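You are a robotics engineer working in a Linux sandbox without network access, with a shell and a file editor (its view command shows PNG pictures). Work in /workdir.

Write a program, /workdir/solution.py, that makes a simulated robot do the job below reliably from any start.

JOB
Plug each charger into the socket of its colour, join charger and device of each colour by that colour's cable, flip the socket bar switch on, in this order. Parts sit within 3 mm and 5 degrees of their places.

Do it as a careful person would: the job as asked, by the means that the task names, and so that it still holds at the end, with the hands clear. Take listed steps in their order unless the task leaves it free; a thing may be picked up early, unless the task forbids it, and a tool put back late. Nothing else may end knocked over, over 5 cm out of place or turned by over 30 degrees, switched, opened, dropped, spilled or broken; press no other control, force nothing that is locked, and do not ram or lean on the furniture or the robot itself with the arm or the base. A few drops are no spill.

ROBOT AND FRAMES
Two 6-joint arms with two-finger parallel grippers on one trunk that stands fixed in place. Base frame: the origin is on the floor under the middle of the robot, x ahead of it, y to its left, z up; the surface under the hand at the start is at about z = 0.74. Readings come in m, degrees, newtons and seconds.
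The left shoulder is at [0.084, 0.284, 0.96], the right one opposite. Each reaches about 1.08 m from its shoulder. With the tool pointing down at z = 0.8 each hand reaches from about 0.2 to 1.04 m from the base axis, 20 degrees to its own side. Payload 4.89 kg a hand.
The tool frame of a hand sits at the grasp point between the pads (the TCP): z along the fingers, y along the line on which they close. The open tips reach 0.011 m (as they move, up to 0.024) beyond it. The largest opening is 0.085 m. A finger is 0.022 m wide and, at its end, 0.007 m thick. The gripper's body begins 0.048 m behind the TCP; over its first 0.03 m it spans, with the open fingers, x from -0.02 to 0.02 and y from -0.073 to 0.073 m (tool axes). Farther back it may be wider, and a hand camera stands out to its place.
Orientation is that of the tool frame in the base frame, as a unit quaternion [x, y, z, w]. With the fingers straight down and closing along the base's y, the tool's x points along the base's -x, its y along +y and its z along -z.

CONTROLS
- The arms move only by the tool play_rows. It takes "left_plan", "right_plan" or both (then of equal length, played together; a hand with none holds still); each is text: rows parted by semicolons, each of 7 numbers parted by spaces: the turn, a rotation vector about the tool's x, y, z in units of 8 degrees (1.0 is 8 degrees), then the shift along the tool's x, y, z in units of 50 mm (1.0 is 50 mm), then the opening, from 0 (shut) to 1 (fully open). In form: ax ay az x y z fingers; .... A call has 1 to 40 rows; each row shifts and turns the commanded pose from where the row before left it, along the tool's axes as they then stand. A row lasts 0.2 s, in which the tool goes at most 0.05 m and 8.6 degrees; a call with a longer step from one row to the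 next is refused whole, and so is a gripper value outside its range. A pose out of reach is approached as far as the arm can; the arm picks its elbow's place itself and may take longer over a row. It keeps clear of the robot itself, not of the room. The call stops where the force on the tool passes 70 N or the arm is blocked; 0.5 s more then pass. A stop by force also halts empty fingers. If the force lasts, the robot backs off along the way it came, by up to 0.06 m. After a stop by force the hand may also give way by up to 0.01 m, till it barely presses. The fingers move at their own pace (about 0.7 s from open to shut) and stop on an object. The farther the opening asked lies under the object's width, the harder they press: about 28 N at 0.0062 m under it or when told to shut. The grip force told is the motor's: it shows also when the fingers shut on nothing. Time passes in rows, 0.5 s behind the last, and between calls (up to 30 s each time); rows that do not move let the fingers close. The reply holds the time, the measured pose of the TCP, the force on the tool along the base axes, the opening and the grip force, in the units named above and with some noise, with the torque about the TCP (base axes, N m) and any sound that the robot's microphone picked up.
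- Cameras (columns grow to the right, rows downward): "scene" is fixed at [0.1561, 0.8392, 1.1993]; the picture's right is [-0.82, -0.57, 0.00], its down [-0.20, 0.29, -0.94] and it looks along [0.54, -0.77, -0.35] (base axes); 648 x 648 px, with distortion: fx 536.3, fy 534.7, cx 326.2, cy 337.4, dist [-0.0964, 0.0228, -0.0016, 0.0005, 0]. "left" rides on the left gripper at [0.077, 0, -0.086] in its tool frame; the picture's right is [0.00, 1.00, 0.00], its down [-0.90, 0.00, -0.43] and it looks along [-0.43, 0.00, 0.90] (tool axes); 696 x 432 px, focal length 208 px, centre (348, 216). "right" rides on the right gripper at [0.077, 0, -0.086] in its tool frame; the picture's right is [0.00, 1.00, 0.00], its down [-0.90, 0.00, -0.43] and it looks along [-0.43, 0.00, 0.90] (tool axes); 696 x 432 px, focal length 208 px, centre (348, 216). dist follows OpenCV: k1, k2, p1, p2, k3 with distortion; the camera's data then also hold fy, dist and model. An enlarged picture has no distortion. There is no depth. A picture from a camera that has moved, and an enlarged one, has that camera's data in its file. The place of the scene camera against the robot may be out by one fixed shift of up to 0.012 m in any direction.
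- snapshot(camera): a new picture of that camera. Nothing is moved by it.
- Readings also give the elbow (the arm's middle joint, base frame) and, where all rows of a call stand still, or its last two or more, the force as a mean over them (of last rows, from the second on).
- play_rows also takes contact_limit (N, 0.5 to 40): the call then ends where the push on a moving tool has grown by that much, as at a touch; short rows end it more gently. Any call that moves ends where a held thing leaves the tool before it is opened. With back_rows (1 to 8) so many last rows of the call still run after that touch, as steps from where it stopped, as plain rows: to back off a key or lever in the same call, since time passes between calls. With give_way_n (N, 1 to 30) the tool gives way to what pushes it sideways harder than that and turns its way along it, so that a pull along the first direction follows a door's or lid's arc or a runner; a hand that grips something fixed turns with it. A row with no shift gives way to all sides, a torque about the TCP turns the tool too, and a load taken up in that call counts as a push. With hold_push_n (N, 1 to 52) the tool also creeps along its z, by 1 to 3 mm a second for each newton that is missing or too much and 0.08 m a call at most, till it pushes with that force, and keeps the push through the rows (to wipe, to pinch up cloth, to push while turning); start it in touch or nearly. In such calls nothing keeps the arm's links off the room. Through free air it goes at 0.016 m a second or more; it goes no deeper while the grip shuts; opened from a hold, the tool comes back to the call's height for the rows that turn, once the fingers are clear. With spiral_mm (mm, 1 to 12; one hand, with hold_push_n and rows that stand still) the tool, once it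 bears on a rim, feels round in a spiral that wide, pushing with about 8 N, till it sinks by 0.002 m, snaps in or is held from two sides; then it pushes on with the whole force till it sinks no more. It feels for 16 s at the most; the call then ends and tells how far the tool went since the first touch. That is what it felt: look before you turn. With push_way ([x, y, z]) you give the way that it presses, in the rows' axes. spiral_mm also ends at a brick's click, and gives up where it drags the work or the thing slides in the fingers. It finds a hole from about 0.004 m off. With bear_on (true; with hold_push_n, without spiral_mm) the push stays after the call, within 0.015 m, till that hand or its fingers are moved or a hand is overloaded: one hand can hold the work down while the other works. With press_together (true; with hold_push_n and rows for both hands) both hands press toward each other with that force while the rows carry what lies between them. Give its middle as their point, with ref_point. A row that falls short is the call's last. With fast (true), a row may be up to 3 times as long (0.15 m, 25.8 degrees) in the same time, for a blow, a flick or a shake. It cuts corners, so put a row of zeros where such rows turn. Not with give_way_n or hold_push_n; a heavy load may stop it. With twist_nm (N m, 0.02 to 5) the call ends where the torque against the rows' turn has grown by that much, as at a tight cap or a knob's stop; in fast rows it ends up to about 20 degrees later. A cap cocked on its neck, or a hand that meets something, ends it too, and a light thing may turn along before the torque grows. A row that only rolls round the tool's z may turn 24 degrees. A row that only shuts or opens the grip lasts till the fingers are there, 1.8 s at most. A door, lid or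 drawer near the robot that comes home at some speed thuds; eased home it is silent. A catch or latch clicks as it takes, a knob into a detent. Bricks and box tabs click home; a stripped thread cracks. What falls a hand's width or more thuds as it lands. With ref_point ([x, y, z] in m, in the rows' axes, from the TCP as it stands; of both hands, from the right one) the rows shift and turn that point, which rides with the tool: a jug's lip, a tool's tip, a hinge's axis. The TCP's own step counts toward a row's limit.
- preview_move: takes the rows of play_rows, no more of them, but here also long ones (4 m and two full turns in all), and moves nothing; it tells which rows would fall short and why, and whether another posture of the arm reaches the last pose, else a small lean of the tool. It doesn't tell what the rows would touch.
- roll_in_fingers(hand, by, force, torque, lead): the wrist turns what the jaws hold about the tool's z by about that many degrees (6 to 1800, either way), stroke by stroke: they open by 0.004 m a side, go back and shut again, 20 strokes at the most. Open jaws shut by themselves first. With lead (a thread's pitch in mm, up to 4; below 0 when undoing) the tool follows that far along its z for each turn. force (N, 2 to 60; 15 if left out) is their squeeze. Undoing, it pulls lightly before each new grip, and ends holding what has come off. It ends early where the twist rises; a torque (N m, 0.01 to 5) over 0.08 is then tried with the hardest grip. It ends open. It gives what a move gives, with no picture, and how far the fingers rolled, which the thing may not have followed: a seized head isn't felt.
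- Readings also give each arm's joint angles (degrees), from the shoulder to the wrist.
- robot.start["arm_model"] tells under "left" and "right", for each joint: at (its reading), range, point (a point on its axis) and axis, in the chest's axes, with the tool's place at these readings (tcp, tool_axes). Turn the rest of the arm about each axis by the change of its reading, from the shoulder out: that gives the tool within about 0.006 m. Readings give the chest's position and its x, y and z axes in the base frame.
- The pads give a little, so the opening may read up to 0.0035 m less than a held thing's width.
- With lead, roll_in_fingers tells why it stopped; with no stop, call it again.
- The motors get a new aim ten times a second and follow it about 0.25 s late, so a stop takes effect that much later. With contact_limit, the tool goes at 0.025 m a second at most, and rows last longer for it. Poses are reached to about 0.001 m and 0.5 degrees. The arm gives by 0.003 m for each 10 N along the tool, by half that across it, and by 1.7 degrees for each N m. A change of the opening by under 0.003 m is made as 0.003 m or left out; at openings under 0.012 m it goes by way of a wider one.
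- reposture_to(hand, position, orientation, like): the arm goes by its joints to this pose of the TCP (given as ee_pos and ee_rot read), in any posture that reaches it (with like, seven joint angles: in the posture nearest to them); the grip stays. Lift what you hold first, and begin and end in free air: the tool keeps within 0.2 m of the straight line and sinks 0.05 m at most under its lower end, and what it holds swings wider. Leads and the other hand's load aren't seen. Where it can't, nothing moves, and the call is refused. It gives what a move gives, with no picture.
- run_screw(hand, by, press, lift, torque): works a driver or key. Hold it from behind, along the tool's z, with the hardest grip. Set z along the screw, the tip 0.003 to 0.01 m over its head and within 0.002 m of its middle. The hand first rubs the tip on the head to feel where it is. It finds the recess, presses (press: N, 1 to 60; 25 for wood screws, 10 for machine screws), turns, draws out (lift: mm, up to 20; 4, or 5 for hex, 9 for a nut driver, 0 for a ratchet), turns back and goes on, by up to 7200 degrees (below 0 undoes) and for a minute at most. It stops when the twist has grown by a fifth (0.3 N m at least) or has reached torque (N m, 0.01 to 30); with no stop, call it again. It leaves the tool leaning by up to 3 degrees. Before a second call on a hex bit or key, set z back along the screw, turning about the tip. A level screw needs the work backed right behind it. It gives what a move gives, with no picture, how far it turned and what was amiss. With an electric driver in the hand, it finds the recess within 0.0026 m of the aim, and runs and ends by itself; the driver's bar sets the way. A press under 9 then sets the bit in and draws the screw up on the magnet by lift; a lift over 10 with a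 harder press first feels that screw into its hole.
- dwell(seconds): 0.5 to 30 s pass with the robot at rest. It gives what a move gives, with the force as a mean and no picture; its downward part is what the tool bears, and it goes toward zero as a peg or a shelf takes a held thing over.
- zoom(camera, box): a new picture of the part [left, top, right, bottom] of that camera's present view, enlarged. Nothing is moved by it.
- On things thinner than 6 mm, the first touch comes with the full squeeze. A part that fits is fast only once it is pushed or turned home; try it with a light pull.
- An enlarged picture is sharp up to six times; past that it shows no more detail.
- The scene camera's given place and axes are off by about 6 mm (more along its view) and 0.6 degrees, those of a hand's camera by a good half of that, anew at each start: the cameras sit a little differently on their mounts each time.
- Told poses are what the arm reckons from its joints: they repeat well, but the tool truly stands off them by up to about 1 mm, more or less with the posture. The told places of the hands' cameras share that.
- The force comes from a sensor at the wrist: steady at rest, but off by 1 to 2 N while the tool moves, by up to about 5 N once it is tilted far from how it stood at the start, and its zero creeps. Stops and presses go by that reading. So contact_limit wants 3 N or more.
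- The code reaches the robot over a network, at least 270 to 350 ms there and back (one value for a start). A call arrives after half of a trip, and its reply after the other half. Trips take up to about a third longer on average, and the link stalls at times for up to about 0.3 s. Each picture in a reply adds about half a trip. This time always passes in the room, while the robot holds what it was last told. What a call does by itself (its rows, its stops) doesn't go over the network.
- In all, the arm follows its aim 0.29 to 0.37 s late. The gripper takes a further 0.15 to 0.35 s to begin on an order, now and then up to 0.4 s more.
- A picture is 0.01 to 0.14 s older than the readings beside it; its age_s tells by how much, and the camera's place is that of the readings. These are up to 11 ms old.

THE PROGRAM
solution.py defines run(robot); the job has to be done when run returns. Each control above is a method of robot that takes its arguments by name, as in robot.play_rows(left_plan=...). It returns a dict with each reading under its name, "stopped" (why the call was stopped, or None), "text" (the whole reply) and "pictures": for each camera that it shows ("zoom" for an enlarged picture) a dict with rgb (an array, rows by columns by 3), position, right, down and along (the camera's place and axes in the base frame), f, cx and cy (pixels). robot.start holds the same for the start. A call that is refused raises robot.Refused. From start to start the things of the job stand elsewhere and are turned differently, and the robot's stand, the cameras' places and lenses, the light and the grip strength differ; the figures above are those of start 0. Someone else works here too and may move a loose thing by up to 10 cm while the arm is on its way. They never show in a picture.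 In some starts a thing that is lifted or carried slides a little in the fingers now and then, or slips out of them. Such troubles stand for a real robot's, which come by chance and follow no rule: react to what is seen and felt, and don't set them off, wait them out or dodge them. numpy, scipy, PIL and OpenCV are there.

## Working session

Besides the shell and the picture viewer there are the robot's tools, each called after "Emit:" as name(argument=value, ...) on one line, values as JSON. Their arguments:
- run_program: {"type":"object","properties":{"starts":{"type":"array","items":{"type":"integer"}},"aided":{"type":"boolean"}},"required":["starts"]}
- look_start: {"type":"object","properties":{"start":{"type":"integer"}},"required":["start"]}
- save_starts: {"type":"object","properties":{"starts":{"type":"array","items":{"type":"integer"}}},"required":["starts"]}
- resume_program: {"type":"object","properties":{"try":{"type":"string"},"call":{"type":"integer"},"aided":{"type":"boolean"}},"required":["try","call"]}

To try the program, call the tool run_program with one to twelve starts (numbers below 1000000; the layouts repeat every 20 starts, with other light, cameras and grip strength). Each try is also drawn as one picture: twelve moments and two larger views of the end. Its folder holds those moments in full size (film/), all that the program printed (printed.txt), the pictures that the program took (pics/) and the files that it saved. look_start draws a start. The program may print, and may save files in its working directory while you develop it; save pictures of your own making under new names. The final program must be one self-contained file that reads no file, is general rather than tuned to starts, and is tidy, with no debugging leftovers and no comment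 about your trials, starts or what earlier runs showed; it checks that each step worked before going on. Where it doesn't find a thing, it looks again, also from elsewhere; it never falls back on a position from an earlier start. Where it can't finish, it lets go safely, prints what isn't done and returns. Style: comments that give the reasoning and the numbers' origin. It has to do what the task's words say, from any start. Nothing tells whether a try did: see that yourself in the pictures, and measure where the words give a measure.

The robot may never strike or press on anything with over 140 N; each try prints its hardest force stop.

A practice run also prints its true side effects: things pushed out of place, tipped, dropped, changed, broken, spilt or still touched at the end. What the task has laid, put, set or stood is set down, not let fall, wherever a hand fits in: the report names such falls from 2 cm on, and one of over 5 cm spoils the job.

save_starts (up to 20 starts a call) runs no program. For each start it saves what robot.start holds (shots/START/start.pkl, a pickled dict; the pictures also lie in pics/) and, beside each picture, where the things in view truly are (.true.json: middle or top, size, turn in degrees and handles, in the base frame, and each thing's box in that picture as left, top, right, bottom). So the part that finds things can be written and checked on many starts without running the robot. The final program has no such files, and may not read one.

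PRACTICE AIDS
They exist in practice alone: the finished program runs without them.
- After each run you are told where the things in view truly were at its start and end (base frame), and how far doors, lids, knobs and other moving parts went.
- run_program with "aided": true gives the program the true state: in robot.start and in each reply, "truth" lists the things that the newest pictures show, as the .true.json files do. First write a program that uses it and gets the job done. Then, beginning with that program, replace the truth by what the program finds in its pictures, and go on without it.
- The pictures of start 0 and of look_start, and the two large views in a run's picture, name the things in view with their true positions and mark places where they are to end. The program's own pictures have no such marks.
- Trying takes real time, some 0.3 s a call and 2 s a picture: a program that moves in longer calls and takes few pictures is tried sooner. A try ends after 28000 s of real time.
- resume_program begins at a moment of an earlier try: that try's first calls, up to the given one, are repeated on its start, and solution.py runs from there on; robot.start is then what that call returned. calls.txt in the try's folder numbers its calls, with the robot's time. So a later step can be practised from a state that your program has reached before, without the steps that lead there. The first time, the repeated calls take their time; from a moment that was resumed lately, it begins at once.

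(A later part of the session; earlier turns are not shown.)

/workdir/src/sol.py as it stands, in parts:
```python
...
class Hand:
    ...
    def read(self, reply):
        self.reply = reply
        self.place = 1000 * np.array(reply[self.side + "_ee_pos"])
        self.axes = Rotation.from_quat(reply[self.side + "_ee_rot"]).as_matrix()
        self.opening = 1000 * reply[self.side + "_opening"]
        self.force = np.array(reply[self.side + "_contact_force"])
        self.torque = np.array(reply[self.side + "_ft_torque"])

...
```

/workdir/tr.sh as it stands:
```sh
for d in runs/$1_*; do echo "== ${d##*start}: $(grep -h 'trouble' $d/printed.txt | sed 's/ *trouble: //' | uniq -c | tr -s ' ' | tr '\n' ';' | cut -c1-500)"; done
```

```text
truly, at the start (base frame, m): red charger middle [0.662, 0.325, 0.775], turned 180.0 degrees; green charger middle [0.662, 0.245, 0.775], turned 180.0 degrees; yellow charger middle [0.567, 0.326, 0.775], turned 180.0 degrees; purple charger middle [0.567, 0.246, 0.775], turned 180.0 degrees; red cable middle [0.584, -0.02, 0.746]; red wide plug middle [0.564, 0.144, 0.748], turned 91.0 degrees; red small plug middle [0.604, 0.143, 0.748], turned 88.0 degrees; green cable middle [0.5, -0.02, 0.746]; green wide plug middle [0.48, 0.144, 0.748], turned 91.0 degrees; green small plug middle [0.52, 0.143, 0.748], turned 87.0 degrees; yellow cable middle [0.584, -0.39, 0.746]; yellow wide plug middle [0.564, -0.226, 0.748], turned 91.0 degrees; yellow small plug middle [0.604, -0.227, 0.748], turned 89.0 degrees; purple cable middle [0.5, -0.39, 0.746]; purple wide plug middle [0.48, -0.226, 0.748], turned 91.0 degrees; purple small plug middle [0.52, -0.227, 0.748], turned 89.0 degrees
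truly, at the end (base frame, m): red charger middle [0.745, 0.412, 0.782], turned -177.0 degrees; green charger middle [0.745, 0.26, 0.782], turned 160.0 degrees; yellow charger middle [0.745, 0.184, 0.781], turned -10.0 degrees; purple charger middle [0.745, 0.336, 0.782], turned -69.0 degrees; red cable middle [0.584, -0.02, 0.746]; red wide plug middle [0.564, 0.144, 0.748], turned 91.0 degrees; red small plug middle [0.604, 0.143, 0.748], turned 88.0 degrees; green cable middle [0.5, -0.02, 0.746]; green wide plug middle [0.48, 0.144, 0.748], turned 91.0 degrees; green small plug middle [0.52, 0.143, 0.748], turned 87.0 degrees; yellow cable middle [0.584, -0.39, 0.746]; yellow wide plug middle [0.564, -0.226, 0.748], turned 91.0 degrees; yellow small plug middle [0.604, -0.227, 0.748], turned 89.0 degrees; purple cable middle [0.5, -0.39, 0.746]; purple wide plug middle [0.48, -0.226, 0.748], turned 91.0 degrees; purple small plug middle [0.52, -0.227, 0.748], turned 89.0 degrees
 o 40.0 {'hold_push_n': 28} ['heard: snap']
   tip p [16.1  0.4 -0.5] 29 True [ 0.3 -1.   0.2]
   missed left [ 330.  420. 1010.] [-1.4  1.9 -4.3]
END False 4 267.5 {} 
.............................................................................................................................................................................................................................................................................................................................................................................................................................................................................................................................................................................................................................................................................................................................................................................................................................................................................................................................................................................................................................................................................................................................................................................................................................................................................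.............................................................................................................................................................................................................................................................................................................................................................................................................................................................................................................................................................................................................................................................................................................................................................................................................................................................................................................................................................................................................................................................................................................................................

start 96: the program ran to its end; ended at 288 s after 147 calls; force stops 0; side effects: none; picture: runs/028_start96/film.png
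truly, at the start (base frame, m): red charger middle [0.671, 0.347, 0.775], turned -172.0 degrees; green charger middle [0.682, 0.268, 0.775], turned -172.0 degrees; yellow charger middle [0.577, 0.333, 0.775], turned -172.0 degrees; purple charger middle [0.588, 0.254, 0.775], turned -172.0 degrees; red cable middle [0.634, -0.02, 0.746]; red wide plug middle [0.614, 0.144, 0.748], turned 91.0 degrees; red small plug middle [0.654, 0.143, 0.748], turned 88.0 degrees; green cable middle [0.55, -0.02, 0.746]; green wide plug middle [0.53, 0.144, 0.748], turned 91.0 degrees; green small plug middle [0.57, 0.143, 0.748], turned 87.0 degrees; yellow cable middle [0.634, -0.39, 0.746]; yellow wide plug middle [0.614, -0.226, 0.748], turned 91.0 degrees; yellow small plug middle [0.654, -0.227, 0.748], turned 89.0 degrees; purple cable middle [0.55, -0.39, 0.746]; purple wide plug middle [0.53, -0.226, 0.748], turned 91.0 degrees; purple small plug middle [0.57, -0.227, 0.748], turned 89.0 degrees
truly, at the end (base frame, m): red charger middle [0.795, 0.412, 0.782], turned 42.0 degrees; green charger middle [0.795, 0.26, 0.782], turned -74.0 degrees; yellow charger middle [0.795, 0.184, 0.782], turned 85.0 degrees; purple charger middle [0.795, 0.336, 0.781], turned -10.0 degrees; red cable middle [0.634, -0.02, 0.746]; red wide plug middle [0.614, 0.144, 0.748], turned 91.0 degrees; red small plug middle [0.654, 0.143, 0.748], turned 88.0 degrees; green cable middle [0.55, -0.02, 0.746]; green wide plug middle [0.53, 0.144, 0.748], turned 91.0 degrees; green small plug middle [0.57, 0.143, 0.748], turned 87.0 degrees; yellow cable middle [0.634, -0.39, 0.746]; yellow wide plug middle [0.614, -0.226, 0.748], turned 91.0 degrees; yellow small plug middle [0.654, -0.227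, 0.748], turned 89.0 degrees; purple cable middle [0.55, -0.39, 0.746]; purple wide plug middle [0.53, -0.226, 0.748], turned 91.0 degrees; purple small plug middle [0.57, -0.227, 0.748], turned 89.0 degrees
 o 40.0 {'hold_push_n': 28} ['heard: snap']
   tip p [16.4 -0.2  0.1] 27 True [-0.1 -1.5  1. ]
   missed left [ 330.  420. 1010.] [-0.6 -0.7 -4.9]
END False 4 287.5 {} 
......................................................................................................................................................................................................................................................................................................................................................................................................................................................................................................................................................................................................................................................................................................................................................................................................................................................................................................................................................................................................................................................................................................................................................................................................................................................................................................................................................................................................................................................................................................................................................................................................................................................................................................................................................................................................................................................................................................................................................................................................................................................................................................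....................................................................................................................................................................................................................................................................................................................
```

```bash
cd /workdir; sh tr.sh 028 | grep -v ": $"; grep -n "bear" mock.py | cut -c1-60; python3 mock.py 0 0 2>&1 | grep -A12 "===== red small plug 0" | cut -c1-150; python3 - <<'E'
import glob,re,numpy as np
A=[];M=[]
for d in sorted(glob.glob('runs/028_*')):
    t=open(d+'/printed.txt').read()
    P=re.findall(r'port \[([^\]]*)\] (\S+)',t)[:4]
    for (p,s),y in zip(P,(184,260,336,412)):
        p=np.array(p.split(),float); A.append([(p[0]-15.3+25)%50-25,(p[1]-y+25)%50-25,p[2]-781.5,p[5],float(s)])
    M+=[np.array(m.split(),float) for m in re.findall(r'mount \[([^\]]*)\]',t)]
A=np.array(A); np.set_printoptions(precision=2,suppress=True); print(A.mean(0),A.std(0),abs(A).max(0),A[:,4].min()); print(np.std(M,0),abs(np.array(M)).max(0))
E
grep -h mount runs/028_start{74,94,90}/printed.txt | cut -c1-130
```

```text
== 83:  1 a finger met something beside the red charger;
== 88:  1 the fingers closed to 0.0 mm on the yellow charger;
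== 98:  1 the fingers closed to 0.0 mm on the purple charger;
10:    start=st; t=0; calls=0; pressed=False; bear=None
15:        for k,h in s.h.items(): r.update({k+'_ee_pos':h['
19:        stop=None;text=''; s.bear=side if 'bear_on' in kw
===== red small plug 0 left t 199.0
   floor at 0.49900222574126474
   closed 12.6 [654.  141.  769.6] [90.  0. -0.]
   carry [654.  144.  647.5  57. ] 790.05
   believed [647.5  57.  790.   -0.    0.    0. ]
   held [0. 0. 0. 0. 0. 0.] 1.00
   rest [847.1  -2.8 793.7]
   trouble: the other hand no longer bears on the board
   missed right [ 807.1 -290.   950. ] [ 0.  -0.   9.3]
   carry [673.5  57.  623.5  57. ] 822.15
===== red small plug 1 left t 254.3
board Area(pose=array([778., -86., 768.,   0.,   0.,   0.]), half=array([ 92.5, 196. ])) [701.  57. 778.   0.   0.   0.] [ 701. -228.  778.    0.    0
loose rw[614 144 748  90] yw[ 614 -226  748   90] gw[530 144 748  90] pw[ 530 -226  748   90] ys[ 654 -226  748   90] gs[570 144 748  90] ps[ 570 -226
[-0.96  0.    0.05  0.    0.97] [0.65 0.85 0.93 0.11 0.07] [2.2 1.8 2.  0.3 1. ] 0.58
[1.77 2.08 3.99 3.67 3.88 3.64] [3.4 5.3 9.4 7.1 9.6 8.8]
   mount [ 2.5  1.3  0.4  1.8 -5.5 -5. ] [-0.1  0.7 -0.7] [235 105  19  35  30  58  70]
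   mount [ 1.2 -2.9  3.3  5.  -3.9  3.6] [ 1.4  1.6 -0.7] [123  78  39  52  58  74  66]
   mount [-1.4  3.9 -0.7 -2.5  9.6  1. ] [ 0.6  0.2 -0.5] [180  77  29  39  25  47  59]
   mount [-1.8 -3.3 -0.8  2.  -4.7  0.5] [ 1.4 -1.  -0.6] [173  80  39  60  52  60  69]
   mount [ 0.9 -2.   1.2 -3.8 -0.3  0.2] [-0.6  0.2 -0.6] [120  63  17  30  13  38  50]
   mount [-0.3  0.4  7.9  2.6 -1.5 -4.8] [-0.   1.4 -0.5] [202 131  90 109 103 112 106]
```

```bash
cd /workdir && wc -l src/sol.py && sed -n 1,480p src/sol.py
```

```text
1427 src/sol.py
"""Plug in the chargers, cable each to the device of its colour, and switch the socket bar on.

Everything is found with the two hand cameras: first roughly by colour, then closely by fitting
a thing's outline to two pictures taken from either side of it. The left hand serves the socket
bar. The devices lie on a loose board, so one hand holds that down while the other pushes a plug in.

Units are mm, degrees and newtons, in the base frame. A pose is [x, y, z, yaw, pitch, roll]; a
plug points along its own x, and a port's x leads into it.
"""
import glob, pickle  #D
from collections import Counter, namedtuple
from contextlib import suppress
from functools import partial

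import cv2
import numpy as np
from scipy import ndimage
from scipy.optimize import least_squares
from scipy.spatial.transform import Rotation

X, Y, Z = np.eye(3)
LOG = []  #D
RESUME, STOP_AFTER = None, 99  #D
np.set_printoptions(precision=1, suppress=True, linewidth=200)  #D

# The robot, from its data sheet and its arm model.
DOWN = np.diag([-1.0, 1.0, -1.0])         # tool axes with the fingers straight down
CAMERA = np.array([77.0, 0.0, -86.0])     # a hand camera's place in the tool frame
CAMERA_AXES = np.array([[0, -0.9025, -0.4307], [1, 0, 0], [0, -0.4307, 0.9025]])
FOCAL, PICTURE = 208.0, np.array([696, 432])
FINGERTIP = 24.0                          # how far nearly shut fingers reach beyond the TCP
OPEN = 85.0
STIFFNESS = 4.3                           # N per mm that the arm gives to a level push

# Heights of the parts over the desk. They only start a search; each is measured before a touch.
DESK = 740.0
BOARD_TOP = DESK + 28
SOCKET_LEVEL = DESK + 39.5
TALLEST_DEVICE = DESK + 62
CARRY = DESK + 46                         # a carried thing's underside: over trays and cables,
                                          # yet a short drop should it slip
CLEAR = DESK + 120                        # a TCP this high takes the fingertips over everything
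PARKED = np.array([330, 420, DESK + 270])     # where the left hand waits; the right one mirrors it
MAP_CORNER = np.array([250, -700])        # plans of the desk: one pixel a mm, from this corner
MAP_SIZE = (850, 1400)

# Ranges of hue, and least saturation, once the picture's colour cast is taken out.
HUES = {"red": (-18, 16, 0.30), "yellow": (39, 70, 0.35), "green": (100, 170, 0.18),
        "purple": (252, 310, 0.20), "wood": (18, 39, 0.28)}
# Weights of R, G and B that set each colour off from grey.
TINTS = {"red": (1, -0.5, -0.5), "yellow": (0.6, 0.4, -1), "green": (-0.8, 1, -0.2),
         "purple": (0.2, -1, 0.8)}
COLOURS = tuple(TINTS)

# The parts' own sizes. body and nose (prongs or metal shell): length, width, height; level: the
# usual height of its middle where it lies; slot: the opening it goes into; push: a third more
# than it takes to snap it home.
Kind = namedtuple("Kind", "name body rounding nose level slot push")
CHARGER = Kind("charger", (56.5, 40.1, 27.1), 5.0, (15.8, 14.0, 6.3), DESK + 35, None, 28)
WIDE = Kind("wide plug", (23.5, 16.1, 9.0), 2.5, (10.0, 12.0, 4.6), DESK + 8, (12.35, 4.85), 28)
SMALL = Kind("small plug", (23.5, 12.6, 8.1), 2.5, (6.7, 7.5, 2.6), DESK + 8, (9.25, 3.42), 20)
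ROCKER = Kind("rocker", (39.0, 21.0, 5.5), 0.8, None, DESK + 81, None, None)
PLUGS = WIDE, SMALL


class Trouble(Exception):
    """A step did not work out; the message says what was seen or felt."""


# ---------------------------------------------------------------- geometry

def turned(yaw=0.0, pitch=0.0, roll=0.0):
    """Axes turned by these angles; a pitch above zero lifts the x axis."""
    return Rotation.from_euler("ZYX", [yaw, -pitch, roll], degrees=True).as_matrix()


def angles(axes):
    return Rotation.from_matrix(axes).as_euler("ZYX", degrees=True) * [1, -1, 1]


def tool(yaw=0.0, pitch=0.0, roll=0.0):
    """Tool axes, fingers down and the camera behind; a pitch above zero swings them forward."""
    return turned(yaw, pitch, roll) @ DOWN


def level(point, yaw=0.0):
    return np.r_[point[:3], yaw, 0.0, 0.0]


def placed(points, pose):
    return np.asarray(points, float) @ turned(*pose[3:]).T + pose[:3]


def shifted(pose, ahead=0.0, left=0.0, up=0.0):
    return np.r_[pose[:3] + turned(pose[3]) @ [ahead, left, up], pose[3:]]


def wrapped(angle):
    return (angle + 180) % 360 - 180


def distance(a, b):
    return np.linalg.norm(a[:2] - b[:2])


def slant(pose):
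    """Pitch and roll of a lying thing. A few degrees are the pictures' noise, and count as none."""
    return pose[4:] * (abs(pose[4:]) > [4, 9])


def grid(spans, step):
    """All points of a grid that reaches so far to both sides along each axis."""
    axes = [np.arange(-int(span / step), int(span / step) + 1) * step for span in spans]
    return np.stack(np.meshgrid(*axes, indexing="ij"), -1).reshape(-1, len(spans))


def corners(half):
    return np.array([[i, j, k] for i in (-1, 1) for j in (-1, 1) for k in (-1, 1)]) * half


def softened(misses):
    """Misses whose squares give Cauchy's loss, so that a false match counts little in a fit."""
    return (np.sign(misses) * np.sqrt(np.log1p(misses ** 2))).ravel()


def tip(kind):
    """How far the end of the nose stands ahead of the body's middle."""
    return kind.body[0] / 2 + kind.nose[0]


# ---------------------------------------------------------------- pictures

class View:
    """A hand camera's picture with its geometry, corrected for how the camera really sits."""

    def __init__(self, picture, offset, mount, cast):
        self.picture, self.cast = picture, cast
        self.focal = picture["f"]
        self.centre = np.array([picture["cx"], picture["cy"]]) - 0.5
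        told = np.array([picture["right"], picture["down"], picture["along"]]).T
        told = Rotation.from_matrix(told).as_matrix()
        self.eye = np.array(picture["position"]) * 1000 - offset + told @ mount[:3]
        self.axes = told @ Rotation.from_rotvec(mount[3:] / 1000).as_matrix()
        self.layers = {}

    def pixel(self, points):
        seen = (np.asarray(points) - self.eye) @ self.axes
        return self.centre + self.focal * seen[..., :2] / seen[..., 2:]

    def ray(self, pixels):
        flat = (np.asarray(pixels) - self.centre) / self.focal
        return np.concatenate([flat, np.ones_like(flat[..., :1])], -1) @ self.axes.T

    def shows(self, points):
        pixels = self.pixel(points)
        return (pixels > 0).all() and (pixels < self.picture["rgb"].shape[1::-1]).all()

    def layer(self, name):
        """How strongly each pixel shows a colour, is 'not' that colour, or is dark.

        All are ratios to the brightness, so that shade and exposure matter little."""
        if name not in self.layers:
            rgb = cv2.GaussianBlur(self.picture["rgb"].astype(np.float32), (0, 0), 0.9)
            brightness = rgb.mean(2) + 15
            if name in ("dark", "metal"):
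                self.layers[name] = -60 * np.log(brightness)
            elif name.startswith("not "):
                self.layers[name] = -self.layer(name[4:])
            else:
                self.layers[name] = 100 * (rgb @ np.float32(TINTS[name])) / brightness
        return self.layers[name]

    def mask(self, colour, glare=False):
        """Where a colour shows. glare takes in overexposed pixels, which keep but a tinge of it."""
        if "hsv" not in self.layers:
            rgb = cv2.GaussianBlur(self.picture["rgb"].astype(np.float32), (0, 0), 0.7)
            self.layers["hsv"] = cv2.cvtColor(rgb / np.float32(255 * self.cast), cv2.COLOR_RGB2HSV)
        hue, saturation, value = cv2.split(self.layers["hsv"])
        low, high, least = HUES[colour]
        coloured = (saturation > least) | (glare & (saturation > 0.1) & (value > 0.95))
        return (((hue - low) % 360 < high - low) & coloured & (value > 0.1)).astype(np.float32)

    @staticmethod
    def sample(image, pixels):
        column, row = np.moveaxis(np.rint(pixels).astype(int), -1, 0)
        return image[row.clip(0, image.shape[0] - 1), column.clip(0, image.shape[1] - 1)]

    def plan(self, image, z, corner=MAP_CORNER, size=MAP_SIZE, scale=1.0):
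        """An image of this view laid onto the level plane z: columns along x, rows along y."""
        lens = np.array([[self.focal, 0, self.centre[0]], [0, self.focal, self.centre[1]], Z])
        warp = lens @ self.axes.T @ np.c_[scale * X, scale * Y, np.r_[corner, z] - self.eye]
        return cv2.warpPerspective(image, warp, size, flags=cv2.INTER_LINEAR | cv2.WARP_INVERSE_MAP)

    def edges(self, name, pixels, normals, reach):
        """Along each normal, the place within reach where a layer falls most steeply."""
        steps = np.arange(-reach - 1, reach + 1.01, 0.25)
        across = normals[:, None] * steps[:, None]
        along = (normals[:, ::-1] * [-1, 1])[:, None] * np.arange(-2, 3)[:, None]
        places = pixels[:, None, None] + across[:, :, None] + along[:, None]
        profile = ndimage.map_coordinates(self.layer(name), [places[..., 1], places[..., 0]],
                                          order=1, cval=np.nan).mean(2)
        fall = -4 * ndimage.gaussian_filter1d(np.nan_to_num(profile), 3, order=1, mode="nearest")
        if name == "metal":               # bright or dark, by what it mirrors
            fall = abs(fall)
        peak = fall.argmax(1).clip(1, len(steps) - 2)
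        before, top, after = (fall[np.arange(len(peak)), peak + k] for k in (-1, 0, 1))
        found = ~np.isnan(profile).any(1) & (abs(steps[peak]) < reach + 0.3) & (top > 1)
        offset = steps[peak] + (before - after) / (8 * (before - 2 * top + after) - 1e-9)
        return pixels + normals * offset[:, None], found


def colour_cast(rgb):
    """The tint of the room's grey things, which fill most of a wide picture."""
    rgb = rgb.reshape(-1, 3).astype(float)
    brightness = rgb.mean(1)
    grey = (np.ptp(rgb, axis=1) < 0.25 * rgb.max(1)) & (brightness > 40) & (brightness < 235)
    return np.median(rgb[grey] / brightness[grey, None], 0)


# ---------------------------------------------------------------- outlines of things

# One convex piece of a thing: the layer it shows in, its vertices, and which of its outline counts.
Part = namedtuple("Part", "layer vertices counts", defaults=[None])


def rounded_box(size, radius, chamfer):
    length, width, height = size
    arc = np.linspace(0, np.pi / 2, 5)
    return np.array([(end * (length / 2 - back),
                      side * (width / 2 - radius + (radius - inset) * np.cos(a)),
                      top * (height / 2 - radius + (radius - inset) * np.sin(a)))
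                     for end in (-1, 1) for back, inset in ((0, chamfer), (chamfer, 0))
                     for side in (-1, 1) for top in (-1, 1) for a in arc])


def upright(width, height):
    return corners([0, width / 2, height / 2])[:4]


def shape(colour, kind, held=False):
    if kind in (CHARGER, ROCKER):
        # The pads mirror the colour, which blurs the sides wherever they are seen against them.
        return [Part(colour, rounded_box(kind.body, kind.rounding, kind.rounding / 4),
                     lambda points: (points[:, 0] < -14) | (points[:, 0] > 26.5) | (not held))]

    def body_counts(points):
        # The cable hides the middle of the rear edge, and the pads hide the sides.
        x, y = points[:, 0], points[:, 1]
        return ((x > -10) | (abs(y) > 3.4)) & ((abs(x) > 10.5) | (not held))

    front = kind.body[0] / 2
    shell = rounded_box(kind.nose, 1.0 if kind is SMALL else 0.1, 0.05)
    return [Part(colour, rounded_box(kind.body, kind.rounding, 0.4), body_counts),
            Part("metal", shell + (front + kind.nose[0] / 2) * X,
                 lambda points: points[:, 0] > front + 3.5)]


def port_shape(colour, kind):
    if kind is not CHARGER:
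        return [Part("dark", upright(*kind.slot))]

    def straight(points):
        return (abs(points[:, 1]) < 21) | (abs(points[:, 2] + 1.8) < 15)

    # A socket has a coloured frame with round corners, 5.3 mm wide; a charger sits 1.8 mm high in it.
    return [Part(colour, upright(63.0, 51.7) - 1.8 * Z, straight),
            Part("not " + colour, upright(52.4, 41.1) - 1.8 * Z, straight)]


def outline(view, part, pose, gap=4):
    """Points of a part along its outline in a view, with their outward normals in the picture."""
    pixels = view.pixel(placed(part.vertices, pose))
    hull = cv2.convexHull(pixels.astype(np.float32), returnPoints=False)[:, 0]
    points, normals = [], []
    for i, j in zip(hull, np.roll(hull, -1)):
        side = pixels[j] - pixels[i]
        count = int(np.linalg.norm(side) / gap)
        for k in range(count):
            normal = side[::-1] * [1, -1] / np.linalg.norm(side)
            normals.append(normal * np.sign(normal @ (pixels[i] - pixels[hull].mean(0))))
            points.append(part.vertices[i] + (part.vertices[j] - part.vertices[i]) * (k + 0.5) / count)
    points, normals = np.reshape(points, (-1, 3)), np.reshape(normals, (-1, 2))
    counts = part.counts(points) if part.counts else slice(None)
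    return points[counts], normals[counts]


def search(views, parts, poses, shifts, band=3):
    """Of these poses with each of these shifts, the one with most contrast across the outline.

    Each side weighs the same, or a long dark line would pass for a slot."""
    best, best_score = None, -np.inf
    for pose in poses:
        score = np.zeros(len(shifts))
        for view in views:
            moved = view.pixel(pose[:3] + shifts) - view.pixel(pose[:3])
            for part in parts:
                points, normals = outline(view, part, pose, gap=6)
                pixels = view.pixel(placed(points, pose)) + moved[:, None]
                layer = cv2.GaussianBlur(view.layer(part.layer), (0, 0), band / 3)
                contrast = np.tanh((view.sample(layer, pixels - band * normals)
                                    - view.sample(layer, pixels + band * normals)) / 20)
                side = np.rint(np.arctan2(*normals.T) / (np.pi / 2)).astype(int) % 4
                weights = 1 / np.bincount(side)[side]
                score += abs(contrast) @ weights / 2 if part.layer == "metal" else contrast @ weights
        if score.max() > best_score:
            best, best_score = np.r_[pose[:3] + shifts[score.argmax()], pose[3:]], score.max()
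    return best


def fit(views, parts, pose, leeway, off, tag=None):
    """Pull a pose onto the edges in the pictures, which may at first lie so many mm off.

    leeway is how far each of the pose's numbers may be out. Returns the pose and the share of
    its outline that then lies on an edge, to within 0.3 mm or 1.5 pixels."""
    start, leeway = np.array(pose, float), np.array(leeway, float)
    change = np.zeros(6)                  # in units of the leeway
    pixels_a_mm = views[0].focal / np.linalg.norm(start[:3] - views[0].eye)
    for reach in [*np.geomspace(max(off * pixels_a_mm, 4), 3, 4), 3]:
        pose, matches, total = start + change * leeway, [], 0
        for view in views:
            for part in parts:
                points, normals = outline(view, part, pose)
                # Any edge passes for metal, so that counts only once the body is nearly right.
                if len(points) and (part.layer != "metal" or reach < 9):
                    edge, found = view.edges(part.layer, view.pixel(placed(points, pose)),
                                             normals, reach)
                    matches.append((view, points[found], normals[found], edge[found]))
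                    total += len(points)

        def misses(trial):
            axes, middle = turned(*(start + trial * leeway)[3:]), (start + trial * leeway)[:3]
            return np.concatenate([((view.pixel(points @ axes.T + middle) - edge) * normals).sum(1)
                                   for view, points, normals, edge in matches] + [[]])

        def costs(trial, noise=max(0.6, reach / 5)):
            return np.r_[softened(misses(trial) / noise), 1.5 * trial]

        change = least_squares(costs, change, method="lm", xtol=1e-4, ftol=1e-5).x
    pose = start + change * leeway
    support = (abs(misses(change)) < max(0.3 * pixels_a_mm, 1.5)).sum() / max(total, 1)
    if tag: draw(tag, views, parts, pose, matches, support)  #D
    return pose, support


def draw(tag, views, parts, pose, matches, support):  #D
    print("   fit", len(LOG), tag, pose, "%.2f" % support)  #D
    ims = {id(v): v.picture["rgb"][..., ::-1].copy() for v in views}  #D
    for v in views:  #D
        for part in parts:  #D
            hull = cv2.convexHull(v.pixel(placed(part.vertices, pose)).astype(np.float32))  #D
            cv2.polylines(ims[id(v)], [(hull * 16).astype(np.int32)], True, (255, 255, 0), 1, cv2.LINE_AA, 4)  #D
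    for v, _, _, edge in matches:  #D
        for u in edge: cv2.circle(ims[id(v)], tuple(np.rint(u).astype(int)), 1, (0, 0, 255), -1)  #D
    cv2.imwrite("fit_%03d_%s.jpg" % (len(LOG), tag), np.hstack(list(ims.values())))  #D
#D
#D
# ---------------------------------------------------------------- finding things by colour

def disc(diameter):
    return cv2.getStructuringElement(cv2.MORPH_ELLIPSE, (diameter, diameter))


def patches(view, mask, z, thinnest, gaps=1):
    """Patches of a mask on the plane z, thin lines left out: (pose, length, width) of each."""
    plan = (view.plan(mask, z) > 0.5).astype(np.uint8)
    plan = cv2.morphologyEx(plan, cv2.MORPH_CLOSE, disc(gaps))
    contours = cv2.findContours(cv2.morphologyEx(plan, cv2.MORPH_OPEN, disc(thinnest)),
                                cv2.RETR_EXTERNAL, cv2.CHAIN_APPROX_SIMPLE)[0]
    for contour in contours:
        middle, (length, width), yaw = cv2.minAreaRect(contour)
        if width > length:
            length, width, yaw = width, length, yaw + 90
        yield level(np.r_[middle + MAP_CORNER, z], wrapped(yaw)), length + 1, width + 1


def places_in(plan):
    return np.argwhere(plan)[:, ::-1] + MAP_CORNER


def middle_of_things(view, side):
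    """The middle of the stretch that coloured things take up on one side of the desk, or None."""
    coloured = sum(view.mask(colour) for colour in COLOURS)
    plan = (view.plan(coloured, BOARD_TOP) > 0.5).astype(np.uint8)
    places = places_in(cv2.morphologyEx(plan, cv2.MORPH_OPEN, disc(7)))
    places = places[places[:, 1] * side > 0]
    return np.percentile(places, [1, 99], axis=0).mean(0) if len(places) > 2000 else None


# A rectangle on the desk: the pose of its middle, and half its length and width.
Area = namedtuple("Area", "pose half")


def within(area, points, margin=0.0):
    local = (points[..., :2] - area.pose[:2]) @ turned(area.pose[3])[:2, :2]
    return (abs(local) < np.add(area.half, margin)).all(-1)


def find_board(view):
    """The devices' board, heading away from the robot. Its near side adds some 15 mm to it."""
    for pose, length, width in patches(view, view.mask("wood"), BOARD_TOP, 3):
        if 300 < length < 480 and 150 < width < 240:
            pose[3] = wrapped(2 * (pose[3] + 90)) / 2
            return Area(pose, np.array([width, length]) / 2)
    return None


def find_rests(view, board):
    """Places on the board's far half with bare wood all round, wide enough for shut fingers."""
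    bare = cv2.morphologyEx((view.plan(view.mask("wood"), BOARD_TOP) > 0.5).astype(np.uint8),
                            cv2.MORPH_CLOSE, disc(3))
    places = places_in(ndimage.distance_transform_edt(bare) > 15)
    return places[within(Area(shifted(board.pose, board.half[0] + 15), board.half), places)]


def find_device(view, board, colour):
    """The middle of a device's near side, which holds its port."""
    plan = (view.plan(view.mask(colour), BOARD_TOP) > 0.5).astype(np.uint8)
    plan[plan > 0] = within(board, places_in(plan), 5)
    labels, count = ndimage.label(plan)
    if not count:
        return None
    # A phone shows only a rim of colour, so the largest patch counts with all that it encloses.
    rim = np.argwhere(labels == 1 + np.bincount(labels[labels > 0] - 1).argmax())[:, ::-1]
    solid = cv2.fillConvexPoly(np.zeros_like(plan), cv2.convexHull(rim.astype(np.int32)), 1)
    axes = turned(board.pose[3])[:2, :2]
    local = places_in(solid) @ axes
    if len(local) < 1500:
        return None
    near = local[local[:, 0] < local[:, 0].min() + 12]
    front = axes @ [np.percentile(near[:, 0], 10), near[:, 1].mean()]
    return level(np.r_[front, BOARD_TOP + 10], board.pose[3])


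def find_clearings(view, radius):
    """Places on the desk with no colour and no edge within a radius."""
    shade = cv2.GaussianBlur(view.plan(view.layer("dark"), DESK + 4), (0, 0), 2)
    busy = np.hypot(*np.gradient(shade)) > 0.9
    busy |= view.plan(1 - sum(view.mask(colour) for colour in HUES), DESK + 4) < 0.5
    return places_in(ndimage.distance_transform_edt(~busy) > radius)


def find_sockets(view):
    """Each colour's socket: a ring of that colour, upright, with none of it inside or outside."""
    places = np.c_[grid((240, 420), 3.0), np.zeros(161 * 281)] + [0, 0, SOCKET_LEVEL]
    places[:, :2] += view.eye[:2] + [280, 0]
    ring = np.array([[0, y, z] for y in (-29, 29) for z in (-10, 10)]
                    + [[0, y, z] for y in (-14, 14) for z in (-23, 23)])
    pixels = [view.pixel(places[:, None] + size * ring) for size in (0.72, 1.0, 1.28)]
    contrast = []
    for colour in COLOURS:
        inside, on, outside = (view.sample(view.layer(colour), p) for p in pixels)
        contrast.append(on - np.maximum(inside, outside))
    strongest = np.argmax(np.mean(contrast, 2), 0)      # red and yellow show in each other's layer
    sockets = {}
    for index, colour in enumerate(COLOURS):
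        score = np.tanh(contrast[index] / 10).mean(1) * (strongest == index)
        if score.max() > 0.7:
            sockets[colour] = places[score.argmax()]
        if DEBUG_FIND: print("   socket", colour, places[score.argmax()], "%.2f" % score.max(), "next %.2f" % score[np.linalg.norm(places - places[score.argmax()], axis=1) > 30].max())  #D
    if len(sockets) < len(COLOURS):
        return {}
    return in_a_row(sockets)


def in_a_row(sockets):
    """The sockets' poses, all heading square to the line through them."""
    row = np.array(list(sockets.values()))
    yaw = -np.degrees(np.arctan(np.polyfit(row[:, 1], row[:, 0], 1)[0]))
    return {key: level(place, yaw) for key, place in sockets.items()}


DEBUG_FIND = False  #D
def spot(view, colour, kind, glare=False):
    """Rough poses of the things of this colour and kind that lie in a view, the likeliest first."""
    length, width, height = kind.body
    plug, mask, leeway, found = kind in PLUGS, view.mask(colour, glare), [5, 5, 2, 10, 0, 0], []

    def cable_behind(way):
        rear = grid((4, 3, 0), 1.0) - (length / 2 + 8) * X
        return view.sample(mask, view.pixel(placed(rear, way))).sum()
```

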